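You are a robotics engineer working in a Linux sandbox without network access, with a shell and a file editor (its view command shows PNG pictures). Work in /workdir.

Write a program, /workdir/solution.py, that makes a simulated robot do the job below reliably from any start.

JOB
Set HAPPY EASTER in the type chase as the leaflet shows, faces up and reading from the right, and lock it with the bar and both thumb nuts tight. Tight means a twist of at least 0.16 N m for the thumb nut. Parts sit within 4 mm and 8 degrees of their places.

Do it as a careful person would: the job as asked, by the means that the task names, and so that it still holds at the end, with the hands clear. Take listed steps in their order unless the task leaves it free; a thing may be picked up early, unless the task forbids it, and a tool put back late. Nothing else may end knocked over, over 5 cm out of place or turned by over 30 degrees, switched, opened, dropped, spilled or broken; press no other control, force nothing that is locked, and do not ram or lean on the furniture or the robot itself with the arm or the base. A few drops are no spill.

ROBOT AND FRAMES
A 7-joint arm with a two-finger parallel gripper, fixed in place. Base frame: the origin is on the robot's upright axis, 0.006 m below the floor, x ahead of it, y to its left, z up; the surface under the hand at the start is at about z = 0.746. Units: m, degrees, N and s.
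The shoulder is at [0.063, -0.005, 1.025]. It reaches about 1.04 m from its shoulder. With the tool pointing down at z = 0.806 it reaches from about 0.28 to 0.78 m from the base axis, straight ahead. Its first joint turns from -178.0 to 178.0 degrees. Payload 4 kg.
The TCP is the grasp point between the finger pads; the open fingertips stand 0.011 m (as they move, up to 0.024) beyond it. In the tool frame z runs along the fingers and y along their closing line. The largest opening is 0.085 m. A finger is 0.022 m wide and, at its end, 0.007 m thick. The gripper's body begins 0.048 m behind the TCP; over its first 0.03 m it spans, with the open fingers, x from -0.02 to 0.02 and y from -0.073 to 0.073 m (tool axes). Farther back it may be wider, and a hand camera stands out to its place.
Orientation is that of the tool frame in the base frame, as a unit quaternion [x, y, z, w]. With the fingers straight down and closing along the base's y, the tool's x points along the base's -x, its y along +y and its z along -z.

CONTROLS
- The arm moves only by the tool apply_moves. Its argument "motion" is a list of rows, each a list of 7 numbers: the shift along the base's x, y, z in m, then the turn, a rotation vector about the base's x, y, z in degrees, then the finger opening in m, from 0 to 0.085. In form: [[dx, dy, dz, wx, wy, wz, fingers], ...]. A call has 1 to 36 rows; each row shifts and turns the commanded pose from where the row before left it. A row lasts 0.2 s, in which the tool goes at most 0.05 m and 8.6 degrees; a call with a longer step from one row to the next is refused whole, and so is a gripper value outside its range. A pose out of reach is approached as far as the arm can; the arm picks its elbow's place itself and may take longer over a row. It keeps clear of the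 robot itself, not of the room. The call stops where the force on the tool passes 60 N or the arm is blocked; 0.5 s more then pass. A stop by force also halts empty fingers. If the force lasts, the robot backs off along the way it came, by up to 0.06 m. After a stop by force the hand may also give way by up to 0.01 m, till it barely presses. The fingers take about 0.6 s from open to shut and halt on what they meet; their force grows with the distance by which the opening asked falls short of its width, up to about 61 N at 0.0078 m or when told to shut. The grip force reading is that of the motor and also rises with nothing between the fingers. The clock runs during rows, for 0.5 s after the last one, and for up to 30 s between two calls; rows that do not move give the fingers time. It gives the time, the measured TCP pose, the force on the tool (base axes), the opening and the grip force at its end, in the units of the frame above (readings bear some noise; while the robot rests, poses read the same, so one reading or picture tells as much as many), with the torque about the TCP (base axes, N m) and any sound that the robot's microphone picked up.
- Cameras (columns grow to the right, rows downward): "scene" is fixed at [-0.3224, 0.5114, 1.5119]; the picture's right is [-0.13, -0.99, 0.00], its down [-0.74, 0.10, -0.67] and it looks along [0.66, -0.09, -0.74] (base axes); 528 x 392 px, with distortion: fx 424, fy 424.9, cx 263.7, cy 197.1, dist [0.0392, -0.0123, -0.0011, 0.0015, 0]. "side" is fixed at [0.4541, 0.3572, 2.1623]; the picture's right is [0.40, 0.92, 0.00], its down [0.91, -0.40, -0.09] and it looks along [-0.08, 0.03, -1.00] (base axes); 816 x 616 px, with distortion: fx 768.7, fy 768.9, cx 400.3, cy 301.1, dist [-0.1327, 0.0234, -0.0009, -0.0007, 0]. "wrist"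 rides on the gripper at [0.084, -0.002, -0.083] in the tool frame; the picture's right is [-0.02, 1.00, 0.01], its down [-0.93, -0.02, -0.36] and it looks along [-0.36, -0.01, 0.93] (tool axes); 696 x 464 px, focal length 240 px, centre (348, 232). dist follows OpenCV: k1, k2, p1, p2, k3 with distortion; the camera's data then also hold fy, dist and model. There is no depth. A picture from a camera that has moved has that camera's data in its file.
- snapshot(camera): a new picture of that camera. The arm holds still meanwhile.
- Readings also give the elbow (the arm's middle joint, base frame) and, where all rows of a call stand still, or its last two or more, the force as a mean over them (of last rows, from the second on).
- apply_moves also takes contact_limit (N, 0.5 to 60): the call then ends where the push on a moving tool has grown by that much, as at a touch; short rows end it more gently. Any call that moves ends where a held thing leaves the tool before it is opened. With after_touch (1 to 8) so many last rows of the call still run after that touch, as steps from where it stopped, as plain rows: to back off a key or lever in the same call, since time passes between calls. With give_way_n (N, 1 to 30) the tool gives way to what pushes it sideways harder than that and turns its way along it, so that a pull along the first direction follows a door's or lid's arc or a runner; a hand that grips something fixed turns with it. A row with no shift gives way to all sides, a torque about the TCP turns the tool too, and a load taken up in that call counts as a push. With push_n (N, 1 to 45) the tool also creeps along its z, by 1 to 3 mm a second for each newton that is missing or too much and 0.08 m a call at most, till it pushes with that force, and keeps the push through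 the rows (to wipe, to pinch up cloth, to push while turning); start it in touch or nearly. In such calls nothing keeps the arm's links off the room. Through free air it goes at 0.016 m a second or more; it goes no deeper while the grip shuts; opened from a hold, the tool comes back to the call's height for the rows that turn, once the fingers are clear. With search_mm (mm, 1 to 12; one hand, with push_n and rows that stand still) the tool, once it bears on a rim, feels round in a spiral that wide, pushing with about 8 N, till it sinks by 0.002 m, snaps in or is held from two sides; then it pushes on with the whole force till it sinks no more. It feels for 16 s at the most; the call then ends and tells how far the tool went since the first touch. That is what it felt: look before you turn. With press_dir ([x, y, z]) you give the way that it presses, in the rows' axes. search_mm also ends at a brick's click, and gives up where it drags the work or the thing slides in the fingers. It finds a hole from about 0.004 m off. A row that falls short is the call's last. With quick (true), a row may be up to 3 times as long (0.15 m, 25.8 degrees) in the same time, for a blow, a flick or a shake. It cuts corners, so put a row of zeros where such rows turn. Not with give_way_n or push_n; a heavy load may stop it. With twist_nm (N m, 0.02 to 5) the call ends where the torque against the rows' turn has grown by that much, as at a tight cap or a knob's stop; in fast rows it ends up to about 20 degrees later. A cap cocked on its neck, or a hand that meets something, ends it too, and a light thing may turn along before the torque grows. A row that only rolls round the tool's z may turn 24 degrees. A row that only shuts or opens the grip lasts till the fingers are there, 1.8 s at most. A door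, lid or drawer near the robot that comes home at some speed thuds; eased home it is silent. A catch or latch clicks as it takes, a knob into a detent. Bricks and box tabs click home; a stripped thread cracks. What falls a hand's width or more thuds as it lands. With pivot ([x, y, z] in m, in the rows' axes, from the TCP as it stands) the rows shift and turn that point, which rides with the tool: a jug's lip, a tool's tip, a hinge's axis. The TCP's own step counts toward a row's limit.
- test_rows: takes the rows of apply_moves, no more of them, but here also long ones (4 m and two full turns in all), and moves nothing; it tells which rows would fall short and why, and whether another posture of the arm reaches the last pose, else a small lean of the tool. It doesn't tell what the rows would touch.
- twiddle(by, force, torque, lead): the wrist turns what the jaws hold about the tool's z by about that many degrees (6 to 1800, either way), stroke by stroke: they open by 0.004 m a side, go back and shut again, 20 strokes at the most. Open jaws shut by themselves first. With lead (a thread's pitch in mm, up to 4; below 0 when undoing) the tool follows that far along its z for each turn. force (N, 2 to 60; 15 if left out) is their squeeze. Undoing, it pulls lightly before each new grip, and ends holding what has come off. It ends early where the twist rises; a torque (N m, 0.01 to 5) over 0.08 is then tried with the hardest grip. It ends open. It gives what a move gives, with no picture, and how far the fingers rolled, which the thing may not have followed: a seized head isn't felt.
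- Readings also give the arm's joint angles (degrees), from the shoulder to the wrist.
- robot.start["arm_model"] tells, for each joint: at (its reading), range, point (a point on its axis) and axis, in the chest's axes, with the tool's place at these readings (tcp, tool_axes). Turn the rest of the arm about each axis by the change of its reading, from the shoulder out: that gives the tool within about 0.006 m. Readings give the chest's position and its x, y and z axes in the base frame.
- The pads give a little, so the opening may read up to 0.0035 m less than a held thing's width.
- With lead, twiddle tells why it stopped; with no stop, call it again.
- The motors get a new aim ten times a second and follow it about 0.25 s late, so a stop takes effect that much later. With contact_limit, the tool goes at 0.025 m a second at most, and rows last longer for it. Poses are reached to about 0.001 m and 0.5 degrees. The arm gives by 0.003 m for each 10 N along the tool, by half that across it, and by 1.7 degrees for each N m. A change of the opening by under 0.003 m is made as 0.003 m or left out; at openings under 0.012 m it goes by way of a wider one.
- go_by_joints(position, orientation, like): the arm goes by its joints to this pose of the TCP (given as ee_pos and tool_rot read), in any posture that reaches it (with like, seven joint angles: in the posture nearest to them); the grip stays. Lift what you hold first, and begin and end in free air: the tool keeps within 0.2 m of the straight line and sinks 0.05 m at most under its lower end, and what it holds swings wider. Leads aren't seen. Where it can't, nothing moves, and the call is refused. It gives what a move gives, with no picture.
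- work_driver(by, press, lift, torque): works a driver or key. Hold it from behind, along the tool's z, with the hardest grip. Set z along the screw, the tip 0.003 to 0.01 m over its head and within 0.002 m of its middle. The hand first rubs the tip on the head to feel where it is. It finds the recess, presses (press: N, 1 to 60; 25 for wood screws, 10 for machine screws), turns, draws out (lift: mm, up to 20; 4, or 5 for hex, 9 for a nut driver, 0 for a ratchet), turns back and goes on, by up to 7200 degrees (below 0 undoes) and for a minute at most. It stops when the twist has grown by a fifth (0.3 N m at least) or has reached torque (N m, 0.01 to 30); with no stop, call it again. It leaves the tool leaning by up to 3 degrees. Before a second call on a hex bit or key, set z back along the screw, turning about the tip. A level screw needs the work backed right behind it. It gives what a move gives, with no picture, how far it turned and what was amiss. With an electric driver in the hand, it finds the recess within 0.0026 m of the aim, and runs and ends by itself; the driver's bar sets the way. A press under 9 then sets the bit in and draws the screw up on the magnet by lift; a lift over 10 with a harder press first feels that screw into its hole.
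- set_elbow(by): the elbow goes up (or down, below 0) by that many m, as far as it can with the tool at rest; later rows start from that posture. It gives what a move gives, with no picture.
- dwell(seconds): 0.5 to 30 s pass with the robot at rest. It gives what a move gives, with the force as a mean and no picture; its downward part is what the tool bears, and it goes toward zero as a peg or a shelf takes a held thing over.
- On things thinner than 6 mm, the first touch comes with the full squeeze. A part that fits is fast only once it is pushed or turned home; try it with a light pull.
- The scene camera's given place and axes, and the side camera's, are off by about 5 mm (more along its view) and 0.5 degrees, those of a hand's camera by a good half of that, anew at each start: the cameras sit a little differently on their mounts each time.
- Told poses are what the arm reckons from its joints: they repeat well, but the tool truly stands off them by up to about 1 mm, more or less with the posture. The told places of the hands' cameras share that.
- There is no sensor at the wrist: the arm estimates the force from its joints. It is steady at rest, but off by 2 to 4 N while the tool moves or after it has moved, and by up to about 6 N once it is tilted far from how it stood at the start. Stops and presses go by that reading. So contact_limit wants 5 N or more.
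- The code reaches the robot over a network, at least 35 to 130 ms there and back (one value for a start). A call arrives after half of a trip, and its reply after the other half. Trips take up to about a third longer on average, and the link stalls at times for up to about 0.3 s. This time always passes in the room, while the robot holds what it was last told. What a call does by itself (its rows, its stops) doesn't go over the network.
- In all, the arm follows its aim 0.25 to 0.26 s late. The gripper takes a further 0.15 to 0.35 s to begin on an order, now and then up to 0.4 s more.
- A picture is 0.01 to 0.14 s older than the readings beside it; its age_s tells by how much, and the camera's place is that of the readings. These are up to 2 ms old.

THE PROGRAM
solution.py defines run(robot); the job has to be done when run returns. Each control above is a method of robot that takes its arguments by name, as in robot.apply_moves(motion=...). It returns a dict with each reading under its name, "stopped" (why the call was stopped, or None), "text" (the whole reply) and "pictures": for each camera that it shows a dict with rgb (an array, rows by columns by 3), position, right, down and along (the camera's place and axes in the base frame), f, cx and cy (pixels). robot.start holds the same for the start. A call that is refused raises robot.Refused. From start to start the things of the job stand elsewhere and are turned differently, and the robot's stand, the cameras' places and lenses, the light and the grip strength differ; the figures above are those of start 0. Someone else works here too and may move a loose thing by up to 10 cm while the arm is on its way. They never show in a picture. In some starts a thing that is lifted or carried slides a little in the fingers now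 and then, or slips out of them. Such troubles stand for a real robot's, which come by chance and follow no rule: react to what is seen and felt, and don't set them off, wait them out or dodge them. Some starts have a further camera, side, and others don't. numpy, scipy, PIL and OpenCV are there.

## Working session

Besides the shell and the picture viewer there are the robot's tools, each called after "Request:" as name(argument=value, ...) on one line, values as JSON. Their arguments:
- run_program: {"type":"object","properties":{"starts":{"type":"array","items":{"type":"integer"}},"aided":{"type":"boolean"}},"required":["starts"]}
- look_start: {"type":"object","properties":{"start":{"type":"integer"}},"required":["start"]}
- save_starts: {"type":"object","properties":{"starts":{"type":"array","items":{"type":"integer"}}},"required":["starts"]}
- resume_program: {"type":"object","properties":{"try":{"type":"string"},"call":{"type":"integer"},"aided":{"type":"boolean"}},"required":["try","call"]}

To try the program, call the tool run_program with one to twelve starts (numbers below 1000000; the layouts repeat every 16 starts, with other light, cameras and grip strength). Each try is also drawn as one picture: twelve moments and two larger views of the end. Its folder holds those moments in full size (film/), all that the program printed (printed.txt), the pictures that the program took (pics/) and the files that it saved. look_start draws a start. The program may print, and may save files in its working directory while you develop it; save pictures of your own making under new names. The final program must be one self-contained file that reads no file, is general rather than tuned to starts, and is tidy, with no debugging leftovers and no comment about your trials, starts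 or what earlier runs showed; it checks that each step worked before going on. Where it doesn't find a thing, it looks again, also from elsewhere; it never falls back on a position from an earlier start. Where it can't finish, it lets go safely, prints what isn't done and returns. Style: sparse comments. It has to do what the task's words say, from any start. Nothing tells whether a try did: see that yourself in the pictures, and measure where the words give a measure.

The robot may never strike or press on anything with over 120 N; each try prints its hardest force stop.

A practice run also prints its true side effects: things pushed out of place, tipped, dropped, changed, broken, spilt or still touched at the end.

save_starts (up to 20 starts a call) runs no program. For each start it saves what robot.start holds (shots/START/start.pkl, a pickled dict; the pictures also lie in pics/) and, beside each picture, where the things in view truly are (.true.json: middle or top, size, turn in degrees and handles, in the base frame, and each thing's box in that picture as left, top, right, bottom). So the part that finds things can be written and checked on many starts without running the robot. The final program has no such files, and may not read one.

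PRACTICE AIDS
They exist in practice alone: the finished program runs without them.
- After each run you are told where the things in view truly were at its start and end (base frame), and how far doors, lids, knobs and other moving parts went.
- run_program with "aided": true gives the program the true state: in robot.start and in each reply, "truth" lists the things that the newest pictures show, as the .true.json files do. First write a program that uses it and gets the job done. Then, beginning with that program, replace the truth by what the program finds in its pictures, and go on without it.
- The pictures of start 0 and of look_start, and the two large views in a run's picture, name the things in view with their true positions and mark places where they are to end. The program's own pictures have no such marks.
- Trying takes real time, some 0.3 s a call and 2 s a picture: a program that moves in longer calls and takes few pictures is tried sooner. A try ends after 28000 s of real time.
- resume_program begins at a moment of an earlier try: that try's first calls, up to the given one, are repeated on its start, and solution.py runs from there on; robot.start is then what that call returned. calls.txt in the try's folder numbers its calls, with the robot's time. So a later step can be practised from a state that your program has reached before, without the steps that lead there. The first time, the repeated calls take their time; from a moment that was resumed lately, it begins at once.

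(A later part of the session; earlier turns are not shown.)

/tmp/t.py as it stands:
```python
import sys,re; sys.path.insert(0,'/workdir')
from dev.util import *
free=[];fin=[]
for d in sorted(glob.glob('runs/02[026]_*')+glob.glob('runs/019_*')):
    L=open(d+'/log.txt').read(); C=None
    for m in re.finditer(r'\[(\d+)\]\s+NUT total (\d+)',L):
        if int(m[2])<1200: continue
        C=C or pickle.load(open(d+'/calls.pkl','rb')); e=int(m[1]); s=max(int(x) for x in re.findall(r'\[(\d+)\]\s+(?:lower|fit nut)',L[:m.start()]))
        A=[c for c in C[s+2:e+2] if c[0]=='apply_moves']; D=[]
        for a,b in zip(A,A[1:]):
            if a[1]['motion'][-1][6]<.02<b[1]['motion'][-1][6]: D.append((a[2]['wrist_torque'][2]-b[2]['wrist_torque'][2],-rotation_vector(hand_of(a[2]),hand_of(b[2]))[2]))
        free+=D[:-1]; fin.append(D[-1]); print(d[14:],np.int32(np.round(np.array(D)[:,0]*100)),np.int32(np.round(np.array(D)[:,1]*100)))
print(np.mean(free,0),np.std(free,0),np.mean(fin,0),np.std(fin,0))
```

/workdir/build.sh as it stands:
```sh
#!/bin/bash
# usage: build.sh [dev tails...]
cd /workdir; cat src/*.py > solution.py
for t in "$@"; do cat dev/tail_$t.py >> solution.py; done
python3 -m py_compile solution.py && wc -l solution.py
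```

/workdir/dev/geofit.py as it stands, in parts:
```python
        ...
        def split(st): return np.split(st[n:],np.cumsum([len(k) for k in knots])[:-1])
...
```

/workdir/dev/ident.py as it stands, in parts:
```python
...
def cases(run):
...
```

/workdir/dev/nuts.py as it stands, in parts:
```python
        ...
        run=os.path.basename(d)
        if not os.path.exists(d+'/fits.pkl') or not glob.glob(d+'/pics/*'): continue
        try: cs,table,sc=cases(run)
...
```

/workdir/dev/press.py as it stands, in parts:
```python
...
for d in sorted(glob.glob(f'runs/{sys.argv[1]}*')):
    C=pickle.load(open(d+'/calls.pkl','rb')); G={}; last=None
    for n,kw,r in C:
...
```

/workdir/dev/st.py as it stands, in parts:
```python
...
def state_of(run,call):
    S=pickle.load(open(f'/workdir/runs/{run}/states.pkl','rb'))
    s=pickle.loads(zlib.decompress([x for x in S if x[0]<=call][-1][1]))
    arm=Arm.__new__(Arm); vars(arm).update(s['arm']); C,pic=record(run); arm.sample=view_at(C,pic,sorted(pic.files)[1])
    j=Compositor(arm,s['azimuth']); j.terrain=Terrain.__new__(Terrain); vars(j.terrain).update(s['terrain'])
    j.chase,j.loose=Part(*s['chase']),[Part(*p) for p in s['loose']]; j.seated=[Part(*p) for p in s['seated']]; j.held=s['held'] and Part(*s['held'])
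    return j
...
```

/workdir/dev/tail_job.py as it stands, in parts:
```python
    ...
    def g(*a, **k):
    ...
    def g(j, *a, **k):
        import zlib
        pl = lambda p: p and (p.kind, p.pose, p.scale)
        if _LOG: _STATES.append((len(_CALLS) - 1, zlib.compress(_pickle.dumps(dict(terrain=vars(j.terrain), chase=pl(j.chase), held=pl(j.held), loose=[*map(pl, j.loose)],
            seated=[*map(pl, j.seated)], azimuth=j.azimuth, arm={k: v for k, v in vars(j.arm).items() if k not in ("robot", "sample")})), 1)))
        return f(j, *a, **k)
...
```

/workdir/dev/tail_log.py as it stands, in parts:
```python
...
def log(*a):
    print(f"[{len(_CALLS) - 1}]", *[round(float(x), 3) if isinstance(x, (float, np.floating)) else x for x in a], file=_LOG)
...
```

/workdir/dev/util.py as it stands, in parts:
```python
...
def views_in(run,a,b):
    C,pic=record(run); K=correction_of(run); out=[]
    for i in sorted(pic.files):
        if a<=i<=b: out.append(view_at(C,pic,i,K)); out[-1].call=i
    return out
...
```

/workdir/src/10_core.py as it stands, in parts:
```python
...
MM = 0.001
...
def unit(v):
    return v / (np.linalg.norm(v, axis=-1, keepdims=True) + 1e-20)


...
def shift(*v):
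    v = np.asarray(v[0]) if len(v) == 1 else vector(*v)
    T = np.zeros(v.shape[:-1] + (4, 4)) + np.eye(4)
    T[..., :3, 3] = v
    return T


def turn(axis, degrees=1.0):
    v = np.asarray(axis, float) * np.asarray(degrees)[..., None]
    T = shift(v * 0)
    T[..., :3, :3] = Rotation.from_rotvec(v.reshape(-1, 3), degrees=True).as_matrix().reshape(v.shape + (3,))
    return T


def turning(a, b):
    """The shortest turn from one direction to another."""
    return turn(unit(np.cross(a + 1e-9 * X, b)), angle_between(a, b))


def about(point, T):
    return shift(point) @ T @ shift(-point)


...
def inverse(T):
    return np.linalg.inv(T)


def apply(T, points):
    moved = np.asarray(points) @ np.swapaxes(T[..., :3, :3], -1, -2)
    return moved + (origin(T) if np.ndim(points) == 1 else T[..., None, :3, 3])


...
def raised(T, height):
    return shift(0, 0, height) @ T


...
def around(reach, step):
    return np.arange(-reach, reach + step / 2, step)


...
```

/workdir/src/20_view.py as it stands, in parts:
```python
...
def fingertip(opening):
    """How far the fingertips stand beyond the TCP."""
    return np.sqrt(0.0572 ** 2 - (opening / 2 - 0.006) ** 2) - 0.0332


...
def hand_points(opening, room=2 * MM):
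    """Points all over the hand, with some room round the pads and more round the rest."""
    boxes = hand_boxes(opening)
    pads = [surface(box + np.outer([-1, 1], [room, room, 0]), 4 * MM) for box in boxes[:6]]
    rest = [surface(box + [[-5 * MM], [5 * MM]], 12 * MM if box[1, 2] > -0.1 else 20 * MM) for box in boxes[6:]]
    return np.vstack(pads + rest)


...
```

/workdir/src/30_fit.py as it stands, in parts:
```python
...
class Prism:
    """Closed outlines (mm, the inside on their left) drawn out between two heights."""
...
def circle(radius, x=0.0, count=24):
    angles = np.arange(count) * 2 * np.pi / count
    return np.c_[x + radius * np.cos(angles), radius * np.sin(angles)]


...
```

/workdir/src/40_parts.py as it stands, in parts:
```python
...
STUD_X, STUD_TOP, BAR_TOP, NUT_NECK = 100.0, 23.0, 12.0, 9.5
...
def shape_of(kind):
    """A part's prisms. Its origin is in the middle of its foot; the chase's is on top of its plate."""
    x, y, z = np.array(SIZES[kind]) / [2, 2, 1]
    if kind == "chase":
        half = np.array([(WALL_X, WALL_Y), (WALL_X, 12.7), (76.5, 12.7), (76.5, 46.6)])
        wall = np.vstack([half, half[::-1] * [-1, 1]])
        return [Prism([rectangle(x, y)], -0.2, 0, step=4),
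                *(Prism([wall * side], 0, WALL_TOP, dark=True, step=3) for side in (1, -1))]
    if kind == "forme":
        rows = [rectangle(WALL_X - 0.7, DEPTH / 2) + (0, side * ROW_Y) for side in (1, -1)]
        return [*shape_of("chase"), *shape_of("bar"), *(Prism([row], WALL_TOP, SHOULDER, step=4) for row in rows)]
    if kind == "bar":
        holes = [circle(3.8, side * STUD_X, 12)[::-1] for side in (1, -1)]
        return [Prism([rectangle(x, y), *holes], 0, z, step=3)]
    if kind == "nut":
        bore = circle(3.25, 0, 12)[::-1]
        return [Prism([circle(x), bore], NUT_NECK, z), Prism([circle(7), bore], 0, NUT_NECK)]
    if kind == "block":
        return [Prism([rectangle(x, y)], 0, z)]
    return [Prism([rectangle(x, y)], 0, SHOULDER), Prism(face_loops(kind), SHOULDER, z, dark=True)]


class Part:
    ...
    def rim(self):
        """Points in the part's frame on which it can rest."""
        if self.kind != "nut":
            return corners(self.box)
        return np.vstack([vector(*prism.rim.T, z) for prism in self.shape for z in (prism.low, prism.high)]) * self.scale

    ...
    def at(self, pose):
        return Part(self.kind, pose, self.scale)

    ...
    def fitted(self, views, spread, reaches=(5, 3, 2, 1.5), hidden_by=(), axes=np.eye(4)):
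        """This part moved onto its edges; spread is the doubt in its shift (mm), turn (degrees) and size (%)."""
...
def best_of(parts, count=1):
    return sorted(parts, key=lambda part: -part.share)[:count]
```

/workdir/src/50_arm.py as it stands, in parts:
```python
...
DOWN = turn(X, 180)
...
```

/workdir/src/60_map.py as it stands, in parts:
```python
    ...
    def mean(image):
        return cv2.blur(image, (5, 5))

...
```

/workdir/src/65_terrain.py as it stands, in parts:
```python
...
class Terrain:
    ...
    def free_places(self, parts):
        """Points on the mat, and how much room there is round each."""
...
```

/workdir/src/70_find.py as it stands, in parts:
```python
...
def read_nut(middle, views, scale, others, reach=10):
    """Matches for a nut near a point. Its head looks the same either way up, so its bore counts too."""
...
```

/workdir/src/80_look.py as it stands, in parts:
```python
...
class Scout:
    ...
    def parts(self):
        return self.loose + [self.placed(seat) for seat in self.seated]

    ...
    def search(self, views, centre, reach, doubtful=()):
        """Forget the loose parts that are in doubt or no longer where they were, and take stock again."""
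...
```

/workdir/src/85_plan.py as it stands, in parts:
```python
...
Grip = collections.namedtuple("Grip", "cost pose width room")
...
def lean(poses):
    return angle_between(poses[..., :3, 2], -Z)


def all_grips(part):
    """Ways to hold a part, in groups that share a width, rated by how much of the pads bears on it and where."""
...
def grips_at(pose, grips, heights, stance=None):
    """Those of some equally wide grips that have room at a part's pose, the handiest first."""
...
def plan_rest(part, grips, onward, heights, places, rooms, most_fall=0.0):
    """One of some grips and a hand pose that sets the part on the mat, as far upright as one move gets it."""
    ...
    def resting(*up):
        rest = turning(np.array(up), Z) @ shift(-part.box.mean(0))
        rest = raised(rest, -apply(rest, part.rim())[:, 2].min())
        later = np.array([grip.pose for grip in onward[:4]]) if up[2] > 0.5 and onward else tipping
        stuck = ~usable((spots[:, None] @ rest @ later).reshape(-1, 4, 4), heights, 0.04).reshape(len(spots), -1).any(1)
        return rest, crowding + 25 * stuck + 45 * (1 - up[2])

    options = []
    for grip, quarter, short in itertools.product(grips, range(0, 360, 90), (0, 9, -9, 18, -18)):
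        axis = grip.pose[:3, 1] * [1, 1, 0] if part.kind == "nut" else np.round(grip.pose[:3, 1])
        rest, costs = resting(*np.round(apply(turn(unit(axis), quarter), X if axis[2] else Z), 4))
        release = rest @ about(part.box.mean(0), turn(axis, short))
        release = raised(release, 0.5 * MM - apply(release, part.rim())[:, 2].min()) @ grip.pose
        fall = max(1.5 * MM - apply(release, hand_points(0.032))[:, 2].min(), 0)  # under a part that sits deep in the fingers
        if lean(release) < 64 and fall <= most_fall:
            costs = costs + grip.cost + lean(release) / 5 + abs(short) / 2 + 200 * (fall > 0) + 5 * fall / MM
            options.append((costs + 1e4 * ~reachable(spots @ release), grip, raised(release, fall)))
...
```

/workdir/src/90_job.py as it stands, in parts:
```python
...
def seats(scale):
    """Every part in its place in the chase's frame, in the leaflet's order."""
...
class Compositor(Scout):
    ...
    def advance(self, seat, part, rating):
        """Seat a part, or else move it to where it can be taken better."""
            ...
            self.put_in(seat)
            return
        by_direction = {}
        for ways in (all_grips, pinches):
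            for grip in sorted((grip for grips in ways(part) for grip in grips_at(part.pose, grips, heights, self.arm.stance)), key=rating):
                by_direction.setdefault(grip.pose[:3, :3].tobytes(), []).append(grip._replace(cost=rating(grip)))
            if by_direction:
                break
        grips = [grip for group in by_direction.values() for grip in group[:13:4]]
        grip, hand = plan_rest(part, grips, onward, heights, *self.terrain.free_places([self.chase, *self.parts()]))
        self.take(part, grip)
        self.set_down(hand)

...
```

```bash
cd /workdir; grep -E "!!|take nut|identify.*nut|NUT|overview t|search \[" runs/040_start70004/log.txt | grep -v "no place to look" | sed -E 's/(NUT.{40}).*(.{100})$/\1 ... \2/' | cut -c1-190
```

```text
[68] search [435 378 748] 0.9 t=1537
[81]   identify [596 246 747] True -> nut(598.5 246.4 758.1 yaw -2.3 tilt 180.0) s0.76 
[81] take nut(598.5 246.4 758.1 yaw -2.3 tilt 180.0) s0.76 grip(c18 w21 r14 lean180) t=1577
[90] !! set_down [  52  400  758 -107    0    0] it slid in the fingers
[100]   identify [311 310 748] True -> nut(312.3 313.3 750.9 yaw 0.3 tilt 180.0) s0.85 
[100] take nut(312.3 313.3 750.9 yaw 0.3 tilt 180.0) s0.85 grip(c17 w21 r14 lean180) t=1608
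[106] !! take nut(312.3 313.3 750.9 yaw 0.3 tilt 180.0) s0.85 grip(c17 w21 r14 lean180) it slid in the fingers
[116]   identify [310 310 747] True -> nut(308.3 307.2 751.1 yaw -0.7 tilt 180.0) s0.79 
[116] take nut(308.3 307.2 751.1 yaw -0.7 tilt 180.0) s0.79 grip(c10 w21 r14 lean180) t=1636
[131]   identify [368 231 742] True -> nut(368.4 230.1 751.1 yaw 1.9 tilt 180.0) s0.82 
[131] take nut(368.4 230.1 751.1 yaw 1.9 tilt 180.0) s0.82 grip(c13 w21 r14 lean180) t=1662
[137] !! take nut(368.4 230.1 751.1 yaw 1.9 tilt 180.0) s0.82 grip(c13 w21 r14 lean180) it slid in the fingers
[147]   identify [310 310 747] True -> nut(313.1 308.0 751.0 yaw 0.4 tilt 180.0) s0.84 
[147] take nut(313.1 308.0 751.0 yaw 0.4 tilt 180.0) s0.84 grip(c9 w21 r14 lean172) t=1695
[155] !! set_down [ 36 381 758 -47   5  -5] it slid in the fingers
[165]   identify [311 311 751] True -> nut(311.4 309.9 751.6 yaw -0.8 tilt 180.0) s0.88 
[165] take nut(311.4 309.9 751.6 yaw -0.8 tilt 180.0) s0.88 grip(c2 w21 r14 lean180) t=1732
[172] !! take nut(311.4 309.9 751.6 yaw -0.8 tilt 180.0) s0.88 grip(c2 w21 r14 lean180) it slid in the fingers
[182]   identify [311 311 747] True -> nut(312.4 307.5 751.5 yaw 0.2 tilt 180.0) s0.87 
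[182] take nut(312.4 307.5 751.5 yaw 0.2 tilt 180.0) s0.87 grip(c-12 w21 r14 lean180) t=1769
[197]   identify [369 230 742] True -> nut(368.4 230.3 751.4 yaw -0.3 tilt 180.0) s0.85 
[197] take nut(368.4 230.3 751.4 yaw -0.3 tilt 180.0) s0.85 grip(c-9 w21 r14 lean172) t=1797
[212]   identify [306 316 742] True -> nut(305.9 315.5 751.1 yaw -1.0 tilt 180.0) s0.83 
[212] take nut(305.9 315.5 751.1 yaw -1.0 tilt 180.0) s0.83 grip(c-5 w21 r14 lean172) t=1824
[217] !! take nut(305.9 315.5 751.1 yaw -1.0 tilt 180.0) s0.83 grip(c-5 w21 r14 lean172) stopped in row 6: the held thing left the tool; the commanded pose is now the measured one
[218] !! recover  it slipped out of the fingers
[228] search [305 314 747] 0.22 t=1848
[242]   identify [318 328 747] True -> nut(320.5 317.1 742.4 yaw -170.6 tilt 90.0) s0.90 
[242] take nut(320.5 317.1 742.4 yaw -170.6 tilt 90.0) s0.90 grip(c15 w21 r14 lean68) t=1884
[249] !! set_down [  40  394  758 -110  -20  -54] stopped in row 8: the held thing left the tool; the commanded pose is now the measured one
[250] !! recover  it slipped out of the fingers
[260] search [333 315 747] 0.22 t=1910
[264]   identify [334 390 747] False -> nut(324.2 393.0 739.0 yaw 83.7 tilt 71.1) s0.93 
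[264] take nut(324.2 393.0 739.0 yaw 83.7 tilt 71.1) s0.93 grip(c8 w21 r14 lean60) t=1916
[279]   identify [347 267 743] True -> nut(346.3 266.8 732.9 yaw 0.1 tilt 0.0) s1.07 
[279] take nut(346.3 266.8 732.9 yaw 30.1 tilt 0.0) s1.07 grip(c1 w21 r14 lean0) t=1943
[507]   NUT total 2233 sweep 312 depth 3.0 idle -0. ... :-9(h-0.5) L1 12:-9(h-0.4) 12:0(h-0.4) 7S:-17(h-0.5) 19 15 41 15 L17 L0 4S:-1(h-0.5) 36 35 44 25 L53
```

View /workdir/runs/040_start70004/film.png

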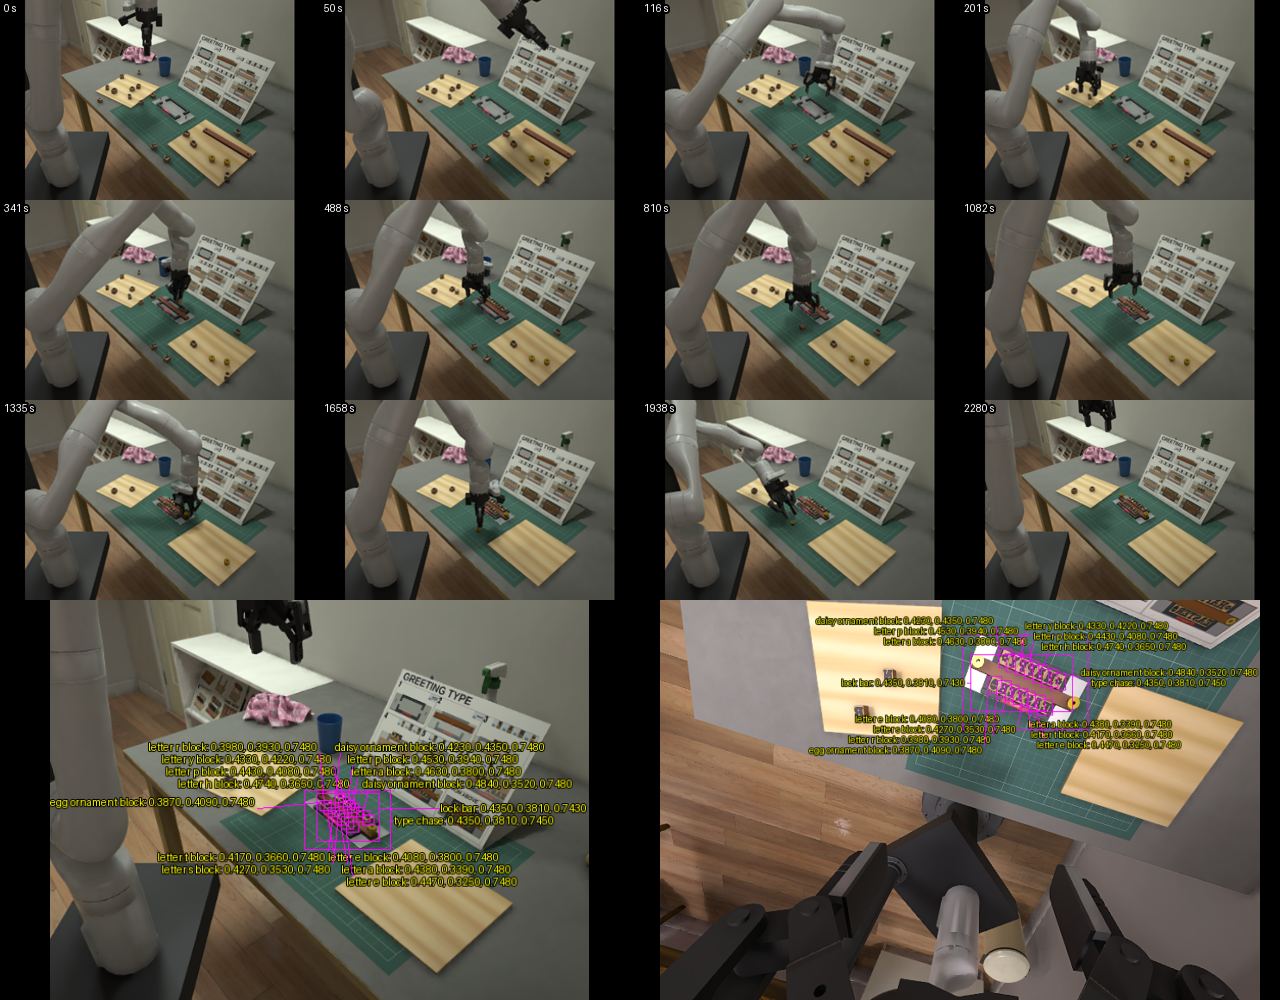

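```bash
cd /workdir; grep -n "def hand_points" -B12 -A22 src/*.py | cut -d- -f3- | cut -c1-170; cat > dev/flip.py <<'EOF'
from dev.st import *
class Chosen(Exception): pass
def plan(j,part):
    j.loose=[p for p in j.loose if p.kind!='nut']+[part]; got={}
    j.take=lambda p,g: got.update(grip=g); j.set_down=lambda h: got.update(hand=h); j.put_in=lambda s: got.update(hand=None)
    t=time.time(); j.advance(seats(j.chase.scale)[-1],part,lambda g:g.cost); g=got['grip']
    tip=apply(g.pose,[0,0,fingertip(g.width)])/MM
    if got['hand'] is None: return 'direct'
    end=part.at(got['hand']@inverse(g.pose))
    return 'cost %.0f tip %s pick lean %.0f  release lean %.0f  tilt %.0f -> %.0f  (%.0fs)'%(g.cost,tip.round(1),lean(part.pose@g.pose),lean(got['hand']),part.tilt,end.tilt,time.time()-t)
if __name__=='__main__':
    j=state_of('039_start70004',790); sc=j.chase.scale
    for x,y,z in ((598.5,246.4,758.1),(312.3,313.3,750.9),(368.4,230.1,751.1)):
        part=Part('nut',shift(x*MM,y*MM,z*MM)@turn(X,180),sc)
        heights=j.terrain.heights([j.chase,*[p for p in j.parts() if p.kind!='nut']])
        G=[g for gs in all_grips(part) for g in grips_at(part.pose,gs,heights)]
        print(collections.Counter(round(float(lean(part.pose@g.pose))) for g in G)); print(plan(j,part))
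EOF
python3 -m dev.flip; grep -E "held nut" runs/040_start70004/log.txt | head -24 | cut -c1-80
```

```text
    finger = ((11, 7.5, -8, 0), (11, 11, -22, -8), (11, 16, -38, -22), (20, 31, -62, -37))
    reach = 62 + half / 4
    return [*(span((-x, x), (side * half, side * (half + y)), (tip + back, tip + front))
              for x, y, back, front in finger for side in (1, -1)),
            span((-20, 20), (-reach, reach), (-100, tip - 60)),
            span((-39, 39), (-43, 43), (-150, -62)),
            span((-46, 46), (-46, 46), (-350, -130)),
            span((40, 92), (-48, 48), (-215, -135)),
            span((40, 112), (-28, 28), (-125, -74))]


@functools.lru_cache(32)
src/20_view.py:29:def hand_points(opening, room=2 * MM):
    """Points all over the hand, with some room round the pads and more round the rest."""
    boxes = hand_boxes(opening)
    pads = [surface(box + np.outer([-1, 1], [room, room, 0]), 4 * MM) for box in boxes[:6]]
    rest = [surface(box + [[-5 * MM], [5 * MM]], 12 * MM if box[1, 2] > -0.1 else 20 * MM) for box in boxes[6:]]
    return np.vstack(pads + rest)


class View:
    """A picture with the pose of its camera (x right, y down, z along)."""

    def __init__(self, picture, hand=None, opening=OPEN, correction=np.eye(4)):
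        self.rgb = np.ascontiguousarray(picture["rgb"], np.uint8)
        self.f, self.centre = picture["f"], np.array([picture["cx"], picture["cy"]]) - 0.5
        self.told = shift(picture["position"])
        axes = np.transpose([picture["right"], picture["down"], picture["along"]])
        self.told[:3, :3] = Rotation.from_matrix(axes).as_matrix()
        self.hand, self.opening = hand, opening
        self.correct(correction)

    def correct(self, correction):
        self.pose = self.told @ correction
        self.eye = origin(self.pose)
Counter({0: 168, 8: 65, 7: 42, 15: 14})
cost 18 tip [ 0.   0.  16.6] pick lean 0  release lean 0  tilt 180 -> 180  (1s)
Counter({0: 147, 8: 126, 7: 70, 15: 44, 30: 9})
cost 19 tip [ 5.6  5.6 16.6] pick lean 0  release lean 0  tilt 180 -> 180  (1s)
Counter({0: 196, 8: 126, 7: 84, 15: 44, 23: 18, 30: 9, 38: 7})
cost 19 tip [ 5.6  5.6 17.6] pick lean 0  release lean 0  tilt 180 -> 180  (1s)
[87]     held nut s0.72 [ 0.3  0.  -0.   0.   0.1  0. ] w21.3
[90]     held nut s0.74 [ 3.9 -0.3 -5.1 -0.  -5.1 -0. ] w21.3
[91]     held nut s0.77 [ 0.  -0.1  0.  -0.  -0.2  0. ] w21.3
[93]     held nut s0.67 [-0.2  0.1  0.   0.   0.3  0. ] w21.3
[106]     held nut s0.71 [ 3.9  0.1 -5.1  0.  -5.2  0. ] w20.6
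[107]     held nut s0.69 [ 0.2  0.1  0.1  0.  -0.4  0. ] w20.6
[109]     held nut s0.69 [0.1 0.1 0.  0.  0.  0. ] w20.6
[122]     held nut s0.59 [ 0.4  0.   0.   0.  -0.5 -0. ] w20.6
[124]     held nut s0.58 [-0.4 -0.1 -0.1  0.  -0.6 -0. ] w20.6
[137]     held nut s0.75 [ 4.6 -0.2 -5.1 -0.  -6.7 -0. ] w19.6
[138]     held nut s0.73 [-0.1  0.  -0.  -0.   0.5 -0. ] w19.6
[140]     held nut s0.73 [ 0.1 -0.2  0.  -0.   0.5 -0. ] w19.6
[153]     held nut s0.58 [ 0.   0.3 -0.   0.  -0.2  0. ] w20.6
[155]     held nut s0.70 [  5.7  -0.3  -5.3  -0.  -35.4  -0. ] w20.6
[156]     held nut s0.65 [-0.  -0.  -0.   0.   0.3  0. ] w20.6
[158]     held nut s0.65 [ 0.1  0.2 -0.  -0.   0.3 -0. ] w20.6
[172]     held nut s0.75 [ 4.5 -0.1 -4.7 -0.  -5.3 -0. ] w21.3
[173]     held nut s0.73 [ 0.  -0.   0.  -0.  -0.4 -0. ] w21.3
[175]     held nut s0.85 [ 0.2  0.1  0.  -0.   0.3 -0. ] w21.3
[188]     held nut s0.75 [ 0.6  0.1  0.1  0.  -0.4 -0. ] w21.3
[190]     held nut s0.59 [ 0.  -0.1  0.  -0.  -0.1  0. ] w21.3
[203]     held nut s0.69 [ 0.2 -0.1 -0.   0.  -0.7 -0. ] w21.3
[205]     held nut s0.70 [ 0.1 -0.  -0.   0.  -0.7 -0. ] w21.3
[248]     held nut s0.80 [-0.3 -0.3 -0.2 -0.  -1.1 -0.1] w19.6
```

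```bash
cd /workdir && python3 - <<'EOF'
from dev.ident import *
for run,calls in (('039_start70004',(768,876)),('020_start120',(455,536,567)),('026_start26',(1435,1507)),('026_start22',(1854,))):
    cs,table,sc=cases(run)
    for c in calls:
        prev,mid,th,was=cs[c]; V=views_in(run,prev+1,c)
        if len(V)<2: continue
        p=best_of(read_nut(mid,V,sc,[],20))[0]; out=[]
        for collar,bore in ((7,3.25),(7.25,3.25),(7.5,3.25),(7.75,3.25),(8,3.25),(7.5,3.5),(7.5,3.0)):
            b=circle(bore,0,12)[::-1]; p.shape=[Prism([circle(11.3),b],NUT_NECK,20),Prism([circle(collar),b],0,NUT_NECK)]
            out.append(round(p.fitted(V,[1,1,1,1,1,1],(3,2,1.5)).share,2))
        print(run,round(sc,3),c,round(float(p.tilt)),len(V),*out)
EOF
```

```text
039_start70004 0.928 768 180 6 0.65 0.76 0.8 0.76 0.64 0.75 0.8
039_start70004 0.928 876 180 3 0.64 0.84 0.92 0.92 0.72 0.9 0.93
020_start120 0.976 455 180 6 0.73 0.78 0.85 0.81 0.74 0.87 0.82
020_start120 0.976 536 180 6 0.69 0.76 0.79 0.79 0.71 0.8 0.78
020_start120 0.976 567 90 2 0.85 0.88 0.89 0.9 0.9 0.9 0.89
026_start26 0.925 1435 90 2 0.93 0.95 0.94 0.85 0.77 0.94 0.94
026_start26 0.925 1507 71 2 0.8 0.79 0.78 0.78 0.75 0.77 0.8
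026_start22 1.023 1854 70 6 0.64 0.69 0.7 0.65 0.63 0.65 0.68
```

```bash
cd /workdir && python3 - <<'EOF'
from dev.ed import *
sub('40','Prism([circle(7), bore]','Prism([circle(7.5), bore]')
sub('90','''        grips = [grip for group in by_direction.values() for grip in group[:13:4]]
''','''        grips = [grip for group in by_direction.values() for grip in (group if part.kind == "nut" and part.tilt > 135 else group[:13:4])]
''')
EOF
python3 -m dev.flip
```

```text
Counter({0: 168, 8: 65, 7: 42, 15: 14})
cost 18 tip [ 0.   0.  16.6] pick lean 0  release lean 0  tilt 180 -> 180  (2s)
Counter({0: 147, 8: 126, 7: 70, 15: 44, 30: 9})
cost 19 tip [ 5.6  5.6 16.6] pick lean 0  release lean 0  tilt 180 -> 180  (2s)
Counter({0: 196, 8: 126, 7: 84, 15: 44, 23: 18, 30: 9, 38: 7})
cost 19 tip [ 5.6  5.6 17.6] pick lean 0  release lean 0  tilt 180 -> 180  (3s)
```

```bash
cd /workdir && python3 - <<'EOF'
from dev.flip import *
j=state_of('039_start70004',790); sc=j.chase.scale
for x,y,z in ((598.5,246.4,758.1),(312.3,313.3,750.9)):
    part=Part('nut',shift(x*MM,y*MM,z*MM)@turn(X,180),sc)
    heights=j.terrain.heights([j.chase,*[p for p in j.parts() if p.kind!='nut']])
    G=[g for gs in all_grips(part) for g in grips_at(part.pose,gs,heights)]; rows={}
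    for grip,quarter,short in itertools.product(G,range(0,360,90),(0,9,-9,18,-18,27,-27)):
        axis = grip.pose[:3, 1] * [1, 1, 0]; up=np.round(apply(turn(unit(axis), quarter), Z), 4)
        if abs(up[2])>.5: continue
        rest = turning(np.array(up), Z) @ shift(-part.box.mean(0))
        release = rest @ about(part.box.mean(0), turn(axis, short))
        release = raised(release, 0.5 * MM - apply(release, part.rim())[:, 2].min()) @ grip.pose
        if lean(release)<64:
            P=hand_points(.032); h=apply(release,P)[:,2]; tip=apply(grip.pose,[0,0,fingertip(grip.width)])/MM
            rows[(round(float(lean(part.pose@grip.pose))),abs(short),round(float(np.hypot(*tip[:2]))),round(tip[2]))]=(round(float(lean(release))),round(h.min()/MM,1).item(),round(grip.cost))
    print(sorted(rows.items(),key=lambda r:-r[1][1])[:14])
EOF
```

```text
[((8, 27, 3, 15), (56, 3.5, 21)), ((8, 27, 0, 15), (56, 1.1, 21)), ((8, 27, 5, 14), (56, -3.1, 21)), ((8, 27, 5, 15), (56, -3.5, 21)), ((8, 27, 8, 14), (56, -5.4, 21)), ((8, 27, 8, 15), (56, -5.9, 20)), ((15, 27, 8, 13), (48, -19.5, 23)), ((7, 27, 3, 15), (56, -30.1, 21)), ((7, 27, 0, 15), (56, -32.4, 21)), ((7, 27, 5, 14), (56, -36.6, 21)), ((7, 27, 5, 15), (56, -37.1, 21)), ((7, 27, 8, 14), (56, -39.0, 21)), ((7, 27, 8, 15), (56, -39.4, 20)), ((15, 18, 8, 13), (57, -42.9, 23))]
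[((8, 27, 8, 16), (56, 7.7, 21)), ((8, 27, 5, 16), (56, 5.4, 21)), ((8, 27, 3, 15), (56, 3.5, 21)), ((8, 27, 3, 16), (56, 3.0, 21)), ((8, 27, 0, 15), (56, 1.1, 21)), ((8, 27, 0, 16), (56, 0.7, 20)), ((30, 27, 8, 11), (33, -0.3, 26)), ((8, 27, 5, 14), (56, -3.1, 21)), ((8, 27, 5, 15), (56, -3.5, 21)), ((30, 18, 8, 11), (42, -4.1, 26)), ((8, 27, 8, 14), (56, -5.4, 21)), ((8, 27, 8, 15), (56, -5.9, 20)), ((15, 27, 3, 14), (48, -15.3, 23)), ((15, 27, 5, 14), (48, -17.6, 23))]
```

```bash
cd /workdir && cat >> dev/flip.py <<'EOF'
    for x,y,z,yaw,tilt in ((320.5,317.1,742.4,-170,90),(324,393,739,84,71),(324,293,739,0,71),(324,293,739,200,71),(560,100,747,120,71),(560,100,750.4,300,90)):
        print(plan(j,Part('nut',shift(x*MM,y*MM,z*MM)@turn(Z,yaw)@turn(X,tilt),sc)))
EOF
python3 -m dev.flip | tail -6; python3 - <<'EOF'
from dev.ed import *
sub('90','(group if part.kind == "nut" and part.tilt > 135 else group[:13:4])','(group if part.kind == "nut" else group[:13:4])')
sub('85','range(0, 360, 90), (0, 9, -9, 18, -18)):','range(0, 360, 90), around(27 if part.kind == "nut" else 18, 9)):')
EOF
echo; python3 -m dev.flip | grep -v Counter
```

```text
cost 23 tip [-0.  -2.6 13.7] pick lean 23  release lean 58  tilt 90 -> 9  (1s)
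cost 22 tip [-0.  -2.6 15.6] pick lean 11  release lean 60  tilt 71 -> 0  (1s)
cost 22 tip [-0.  -5.2 12.7] pick lean 11  release lean 60  tilt 71 -> 0  (1s)
cost 19 tip [-0.  -7.9 13.7] pick lean 11  release lean 60  tilt 71 -> 0  (1s)
cost 19 tip [-0.  -5.2 12.7] pick lean 11  release lean 60  tilt 71 -> 0  (1s)
cost 24 tip [-0.  -2.6 10.8] pick lean 15  release lean 57  tilt 90 -> 18  (1s)

cost 18 tip [-0.  -7.9 16.6] pick lean 0  release lean 63  tilt 180 -> 117  (3s)
cost 19 tip [ 5.6 -5.6 16.6] pick lean 0  release lean 63  tilt 180 -> 117  (3s)
cost 19 tip [ 5.6 -5.6 17.6] pick lean 0  release lean 63  tilt 180 -> 117  (4s)
cost 28 tip [ 0.   0.  11.7] pick lean 37  release lean 53  tilt 90 -> 0  (2s)
cost 22 tip [-0.  -2.6 15.6] pick lean 11  release lean 60  tilt 71 -> 0  (2s)
cost 22 tip [-0.  -5.2 13.7] pick lean 11  release lean 60  tilt 71 -> 0  (2s)
cost 19 tip [-0.  -5.2 13.7] pick lean 11  release lean 60  tilt 71 -> 0  (3s)
cost 19 tip [-0.  -5.2 13.7] pick lean 11  release lean 60  tilt 71 -> 0  (3s)
cost 24 tip [-0.  -2.6 10.8] pick lean 15  release lean 57  tilt 90 -> 18  (2s)
```

```bash
cd /workdir && ./build.sh log job resume
```

```text
2159 solution.py
```

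Request:
resume_program(try="039_start70004", call=790)

```text
start 70004: the program ran to its end; ended at 1952 s after 324 calls; force stops 0; side effects: none; picture: runs/041_start70004/film.png
truly, at the start (base frame, m): type chase middle [0.434, 0.377, 0.745], turned -52.0 degrees; daisy ornament block middle [0.08, 0.437, 0.743], turned 59.0 degrees; letter h block middle [0.259, 0.554, 0.751], turned 166.0 degrees; letter a block middle [0.483, 0.193, 0.751], turned -125.0 degrees; letter p block middle [0.247, 0.719, 0.743], turned 9.0 degrees; letter p block middle [0.224, 0.459, 0.751], turned -168.0 degrees; letter y block middle [0.339, 0.474, 0.743], turned 46.0 degrees; daisy ornament block middle [0.601, -0.006, 0.751], turned -19.0 degrees; letter e block middle [0.097, 0.542, 0.751], turned -178.0 degrees; letter a block middle [0.403, 0.072, 0.743], turned 140.0 degrees; letter s block middle [0.283, 0.417, 0.743], turned 122.0 degrees; letter t block middle [0.353, 0.13, 0.743], turned 113.0 degrees; letter e block middle [0.156, 0.657, 0.751], turned -65.0 degrees; letter r block middle [0.692, 0.207, 0.743], turned 34.0 degrees; egg ornament block middle [0.505, 0.137, 0.751], turned -147.0 degrees; lock bar middle [0.632, 0.151, 0.745], turned 135.0 degrees
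truly, at the end (base frame, m): type chase middle [0.434, 0.381, 0.745], turned -53.0 degrees; daisy ornament block middle [0.484, 0.352, 0.748], turned -53.0 degrees; letter h block middle [0.473, 0.365, 0.748], turned -53.0 degrees; letter a block middle [0.462, 0.381, 0.748], turned -53.0 degrees; letter p block middle [0.442, 0.408, 0.748], turned -53.0 degrees; letter p block middle [0.452, 0.395, 0.748], turned -53.0 degrees; letter y block middle [0.431, 0.422, 0.748], turned -53.0 degrees; daisy ornament block middle [0.421, 0.436, 0.748], turned -53.0 degrees; letter e block middle [0.407, 0.38, 0.748], turned -53.0 degrees; letter a block middle [0.437, 0.34, 0.748], turned -53.0 degrees; letter s block middle [0.426, 0.354, 0.748], turned -53.0 degrees; letter t block middle [0.416, 0.367, 0.748], turned -53.0 degrees; letter e block middle [0.446, 0.325, 0.748], turned -53.0 degrees; letter r block middle [0.396, 0.394, 0.748], turned -53.0 degrees; egg ornament block middle [0.386, 0.409, 0.748], turned -53.0 degrees; lock bar middle [0.434, 0.381, 0.743], turned -53.0 degrees
done
```

```bash
cd /workdir; grep -E "!!|take nut|identify.*nut|held nut|NUT|overview t|search \[" runs/041_start70004/log.txt | grep -v "no place to look" | sed -E 's/(NUT.{40}).*(.{100})$/\1 ... \2/' | cut -c1-190
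```

```text
[68] search [435 378 748] 0.9 t=1537
[81]   identify [594 244 747] True -> nut(598.7 246.5 758.3 yaw -1.3 tilt 180.0) s0.97 
[81] take nut(598.7 246.5 758.3 yaw -1.3 tilt 180.0) s0.97 grip(c18 w21 r14 lean180) t=1581
[87]     held nut s0.92 [ 0.6  0.   0.2  0.  -0.7 -0. ] w21.3
[90]     held nut s0.92 [-0.3  0.1  0.   0.   0.  -0. ] w21.3
[97]   identify [310 310 746] True -> nut(329.3 305.5 738.2 yaw -115.1 tilt 70.3) s0.96 
[97] take nut(329.3 305.5 738.2 yaw -115.1 tilt 70.3) s0.96 grip(c18 w21 r14 lean60) t=1613
[103]     held nut s0.86 [-0.4  0.2  0.   0.   0.3  0.1] w19.6
[105]     held nut s0.88 [ 3.2 -0.   7.4  0.  21.1 -0. ] w19.6
[105] !! set_down [ 34 388 757 117 -27  53] it slid in the fingers
[107]     held nut s0.82 [ 0.  -0.1  0.   0.   0.3  0. ] w19.6
[109]     held nut s0.84 [0.5 0.  0.1 0.  0.1 0. ] w19.6
[116]   identify [310 311 742] True -> nut(313.4 301.2 732.7 yaw 0.6 tilt 0.0) s1.06 
[116] take nut(313.4 301.2 732.7 yaw -104.4 tilt 0.0) s1.06 grip(c1 w21 r14 lean0) t=1646
[122]     held nut s0.88 [ 0.1 -0.1  0.1 -0.  -0.3 -0. ] w19.6
[124]     held nut s0.86 [-1.6  0.2 -0.2  0.   0.3  0. ] w19.6
[309]   NUT total 2209 sweep 312 depth 3.0 idle -0. ...  12:-11(h-0.4) 12:-4(h-0.4) 12:-7(h-0.4) 12:-11(h-0.5) L-3 12:-1(h-0.5) 7S:-28(h-0.6) 8 32 38 33 L44
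```

```bash
cd /workdir; python3 - <<'EOF'
from dev.st import *
j=state_of('039_start70004',790); sc=j.chase.scale
things=[j.chase,*j.parts()]
for held in (Part('nut',shift(-.012,0,.012)@turn(Y,-44)@DOWN,sc),Part('A',shift(0,0,.010)@DOWN,sc),Part('bar',shift(0,0,.012)@turn(Y,30)@DOWN,sc)):
    g=Grip(0,inverse(held.pose),.021,0)
    _,hand=plan_rest(held,[g],[],j.terrain.heights(things),*j.terrain.free_places(things),0.03)
    print(held.kind,'lean',lean(hand).round(),'part over table mm',((apply(hand@held.pose,held.rim())[:,2].min()-j.terrain.table)/MM).round(1))
EOF
awk -F'[][]' '$2>=160 && $2<=245' runs/039_start70006/log.txt | cut -c1-170 | head -50
```

```text
nut lean 62.0 part over table mm 5.5
A lean 0.0 part over table mm 14.6
bar lean 21.0 part over table mm 0.5
[163]   identify [176 916 762] False -> None 
[167]   identify [266 818 762] False -> None 
[167]   take_stock [342 381 764] 0.8 -> None ({'A': 1}, ['N', 'B', 'block'])
[167] install bar(0.0 0.0 0.0 yaw 0.0 tilt 0.0) s0.00 t=318
[167]   recover  -> None [ 75  63   0  43   0  72 -90]
[167] take bar(605.2 260.9 755.3 yaw -52.9 tilt 13.5) s0.93 grip(c28 w25 r14 lean0) t=318
[169]     fit bar ok s0.83 [0.7 0.6 0.1 0.5 0.5 0.3]
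[173]     held bar s0.80 [-0.1 -0.2 -0.1 -0.   1.4  0. ] w25.1
[173] put_in bar(0.0 0.0 0.0 yaw 0.0 tilt 0.0) s0.00 t=336
[175]     fit chase ok s0.71 [-0.9 -0.  -0.  -0.   0.   0. ]
[175]     held bar s0.60 [-0.1 -0.1 -0.  -0.  -0.3 -0. ] w25.1
[176]    apply_moves ['contact_limit'] row 10: touch [-3.3, 0.1, 0.7] 
[178]    apply_moves ['contact_limit'] row 4: touch [1.5, 0.3, -1.6] 
[180]    apply_moves ['contact_limit'] row 4: touch [-0.2, -0.4, -1.1] 
[181] !! lower [ 53 473 784  -9  -1   0] 0.004097 it does not go down into its place
[183]     held bar s0.89 [ 0.3 -0.2  0.1 -0.  -1.1 -0.6] w25.1
[183] set_down [ 65 487 778  -6   0   0] t=381
[185]     held bar s0.92 [-0.3 -0.2  0.1 -0.   0.4  0.1] w24.8
[188]   recover  -> None [ 52  42 -20  95  19  46 -22]
[191]    set_elbow ['by'] None [0.5, -0.2, -0.1] 
[199] search [262 443 762] 0.22 t=401
[207] !! look_at [281 572 763] there is no place to look from
[209]   identify [276 580 762] True -> None 
[211]   identify [318 564 762] False -> None 
[215] !! look_at [378 534 760] there is no place to look from
[219]   identify [372 544 762] False -> None 
[219]   take_stock [262 443 762] 0.22 -> None ({'A': 1}, ['N', 'B', 'block'])
[219] take bar(262.4 444.0 747.1 yaw 59.9 tilt 0.0) s0.78 grip(c6 w25 r14 lean0) t=470
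[221]     fit bar ok s0.95 [-0.7 -1.   0.  -0.   0.  -0. ]
[225]     held bar s0.99 [-0.  -0.5  0.1 -0.  -0.1 -0.1] w24.4
[225] put_in bar(0.0 0.0 0.0 yaw 0.0 tilt 0.0) s0.00 t=498
[227]     fit chase NO s0.18 [-0.4  0.8 -0.   0.  -0.  -0.6]
[227] find_chase_again  t=500
[237]     fit chase NO s0.11 [ 1.1 -2.3 -0.1 -0.   0.   0.9]
[237]     fit chase ok s0.52 [-0.3  0.2  0.4 -0.   0.   1.5]
[239]     fit chase ok s0.63 [-0.2 -0.1 -0.1 -0.   0.   0. ]
[239]     held bar s0.90 [-0.1  0.1  0.1  0.  -1.   0.1] w24.4
[240]    apply_moves ['contact_limit'] row 12: touch [-1.6, 0.3, 0.4] 
[241]    apply_moves ['push_n', 'search_mm', 'press_dir'] row 3: it sank and bears again, or is held from two sides [-0.8, 0.8, 1.3] 
[242]   lower [ 53 450 779 -11   1   0] 0.004097 -> None [-0.33  0.47 -0.36]
[245]     fit chase ok s0.73 [-0.6  0.6  0.1 -0.   0.   1. ]
[245]     fit bar ok s0.93 [ 0.3  0.9 -0.6 -0.7  1.5  0. ]
[245]   in_place bar(0.0 0.0 0.0 yaw 0.0 tilt 0.0) s0.00 -> True 
[245]   advance bar(0.0 0.0 0.0 yaw 0.0 tilt 0.0) s0.00 bar(262.4 444.0 747.1 yaw 59.9 tilt 0.0) s0.78 -> None True
[245] install daisy(58.5 25.3 0.0 yaw 0.0 tilt 0.0) s0.00 t=550
[245]   recover  -> None [ 50  36  -3 104   3  39 -13]
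[245] take daisy(200.9 433.4 755.1 yaw 89.7 tilt 90.0) s0.91 grip(c16 w25 r14 lean75) t=550
```

```bash
cd /workdir; cat > dev/bars.py <<'EOF'
from dev.util import *
import re
for d in sorted(d for n in sys.argv[1:] for d in glob.glob(f'runs/{n}_*')):
    if not os.path.exists(d+'/fits.pkl'): continue
    L=open(d+'/log.txt').read().split('\n')
    a=[i for i,l in enumerate(L) if re.search(r'\] put_in bar',l)]
    if not a: continue
    b=[i for i,l in enumerate(L) if i>a[0] and ' lower [' in l][0]
    n0,n1=(int(L[i][1:L[i].index(']')]) for i in (a[0],b))
    C=pickle.load(open(d+'/calls.pkl','rb')); F,_=pickle.load(open(d+'/fits.pkl','rb'))
    ch=[f for f in F if f[1][0][0]=='chase']; before=[f for f in ch if f[0]<=n1][-1][1][0][1]; after=[f for f in ch if f[0]>n1][0][1][0][1]
    out=[]
    for i in range(n0,n1+1):
        name,kw,r=C[i][:3]
        if 'search_mm' in kw:
            prev=[c[2] for c in C[:i] if 'ee_pos' in c[2]][-1]
            out.append('S%s %.0fs %s'%(((np.array(r['ee_pos'])-prev['ee_pos'])@before[:3,:3]/MM).round(1),r['time_s']-prev['time_s'],(r['stopped'] or '')[18:34]))
    sh=[re.search(r's(\d\.\d+)',l)[1] for l in L[a[0]:b] if 'held bar' in l or 'fit chase' in l][-2:]
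    print(os.path.basename(d)[:3],d.split('start')[1],*sh,'chase moved',((after-before)[:3,3]@before[:3,:3]/MM).round(1)[:2],*out)
EOF
python3 -m dev.bars 027 029 032 039
```

```text
027 129 0.74 1.00 chase moved [ 0.1 -0.4]
027 130 0.76 0.97 chase moved [0.2 0. ]
027 131 0.76 0.96 chase moved [ 0.  -0.1]
027 132 0.71 0.85 chase moved [-0.3 -0.2] S[ 4.5 -9.3 -8.5] 15s 
027 133 0.64 0.95 chase moved [-0.2 -0.2]
027 134 0.77 0.95 chase moved [-0.6  0.3] S[  0.   -0.6 -10.1] 5s it sank and bear
027 138 0.75 0.94 chase moved [-0.   0.2] S[-1.1 -1.7 -8.4] 5s it sank and bear
029 135 0.77 0.91 chase moved [-0.  -0.3]
029 136 0.68 0.96 chase moved [-0.1 -0. ]
029 137 0.60 1.00 chase moved [0.2 0.1]
029 139 0.82 0.95 chase moved [-0.2 -0.1]
029 140 0.54 0.92 chase moved [-0.3 -0.3] S[ 0.7  2.6 -7.7] 7s it sank and bear
029 141 0.71 0.99 chase moved [0.4 0. ]
029 142 0.82 0.99 chase moved [0.1 0.1]
029 143 0.83 0.97 chase moved [0.1 0.2]
029 144 0.76 0.98 chase moved [ 0.  -0.1] S[  0.9  -0.8 -10.3] 10s it sank and bear
029 150 0.74 0.93 chase moved [-0.4  0.1] S[ 1.1 -1.  -9.7] 5s it sank and bear
032 5008 0.73 0.97 chase moved [-0.2  0.2] S[  1.8  -0.1 -10. ] 8s it sank and bear
032 5009 0.67 0.98 chase moved [ 0.4 -0. ] S[ 3.3 -2.3 -9.3] 18s 
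032 5010 0.61 0.95 chase moved [ 0.8 -0. ]
032 5011 0.75 0.95 chase moved [-0.3  0.2]
032 5012 0.68 0.88 chase moved [-0.1 -0.1]
032 5013 0.63 0.96 chase moved [-0.3 -0.3] S[ 1.9  1.9 -9.3] 18s 
032 5014 0.79 0.98 chase moved [-0.3  0.2]
032 5017 0.70 0.93 chase moved [0.7 0. ] S[-1.2 -0.3 -9.8] 18s 
032 5018 0.79 0.96 chase moved [ 0.2 -0. ]
032 5022 0.75 0.98 chase moved [0.1 0.1]
032 5023 0.64 0.96 chase moved [-0.5  0.1] S[ 1.   0.2 -8.2] 13s it sank and bear
032 5024 0.80 0.96 chase moved [ 0.3 -0.1] S[-0.5 -0.7 -5.7] 6s it sank and bear
039 70000 0.86 1.00 chase moved [-0.1 -0. ] S[ 0.9 -0.3 -9.7] 6s it sank and bear
039 70001 0.61 1.00 chase moved [ 0.5 -0.1]
039 70003 0.71 0.94 chase moved [-0.2  0.1] S[ 1.5 -1.4 -8.9] 9s it sank and bear
039 70004 0.72 0.93 chase moved [-0.1  0. ]
039 70006 0.71 0.60 chase moved [-0.7  0.6] S[-5.5 -3.3 -2.5] 17s  S[-8.1  1.4 -0.8] 8s  S[-6.7 -4.1 -2.3] 8s 
039 70015 0.72 0.95 chase moved [-0.8  0.6] S[ 4.9 -3.3 -9.1] 18s 
```

```bash
cd /workdir && grep -n "_FITS" dev/tail_job.py | cut -c1-260; grep -n "_STATES" dev/tail_job.py | cut -c1-200
```

```text
27:    if _LOG: _FITS.append((len(_CALLS) - 1, [(p.kind, p.pose, p.scale) for p in [part, *others]], [v.call for v in views], spread, axes))
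29:found_again, _FITS = _fa, []
54:    if _LOG: _FITS.append((len(_CALLS) - 1, [(part.kind, part.pose, part.scale)], [view.call], [1, 0.4, 0.4, 0.2, 2, 0.6], view.hand))
86:        if _LOG: _pickle.dump((_FITS, _JOB.arm.correction), open("fits.pkl", "wb")); _pickle.dump(_STATES, open("states.pkl", "wb"))
59:_STATES = []
65:        if _LOG: _STATES.append((len(_CALLS) - 1, zlib.compress(_pickle.dumps(dict(terrain=vars(j.terrain), chase=pl(j.chase), held=pl(j.held), loose=[*map(pl, j.loose)],
86:        if _LOG: _pickle.dump((_FITS, _JOB.arm.correction), open("fits.pkl", "wb")); _pickle.dump(_STATES, open("states.pkl", "wb"))
```

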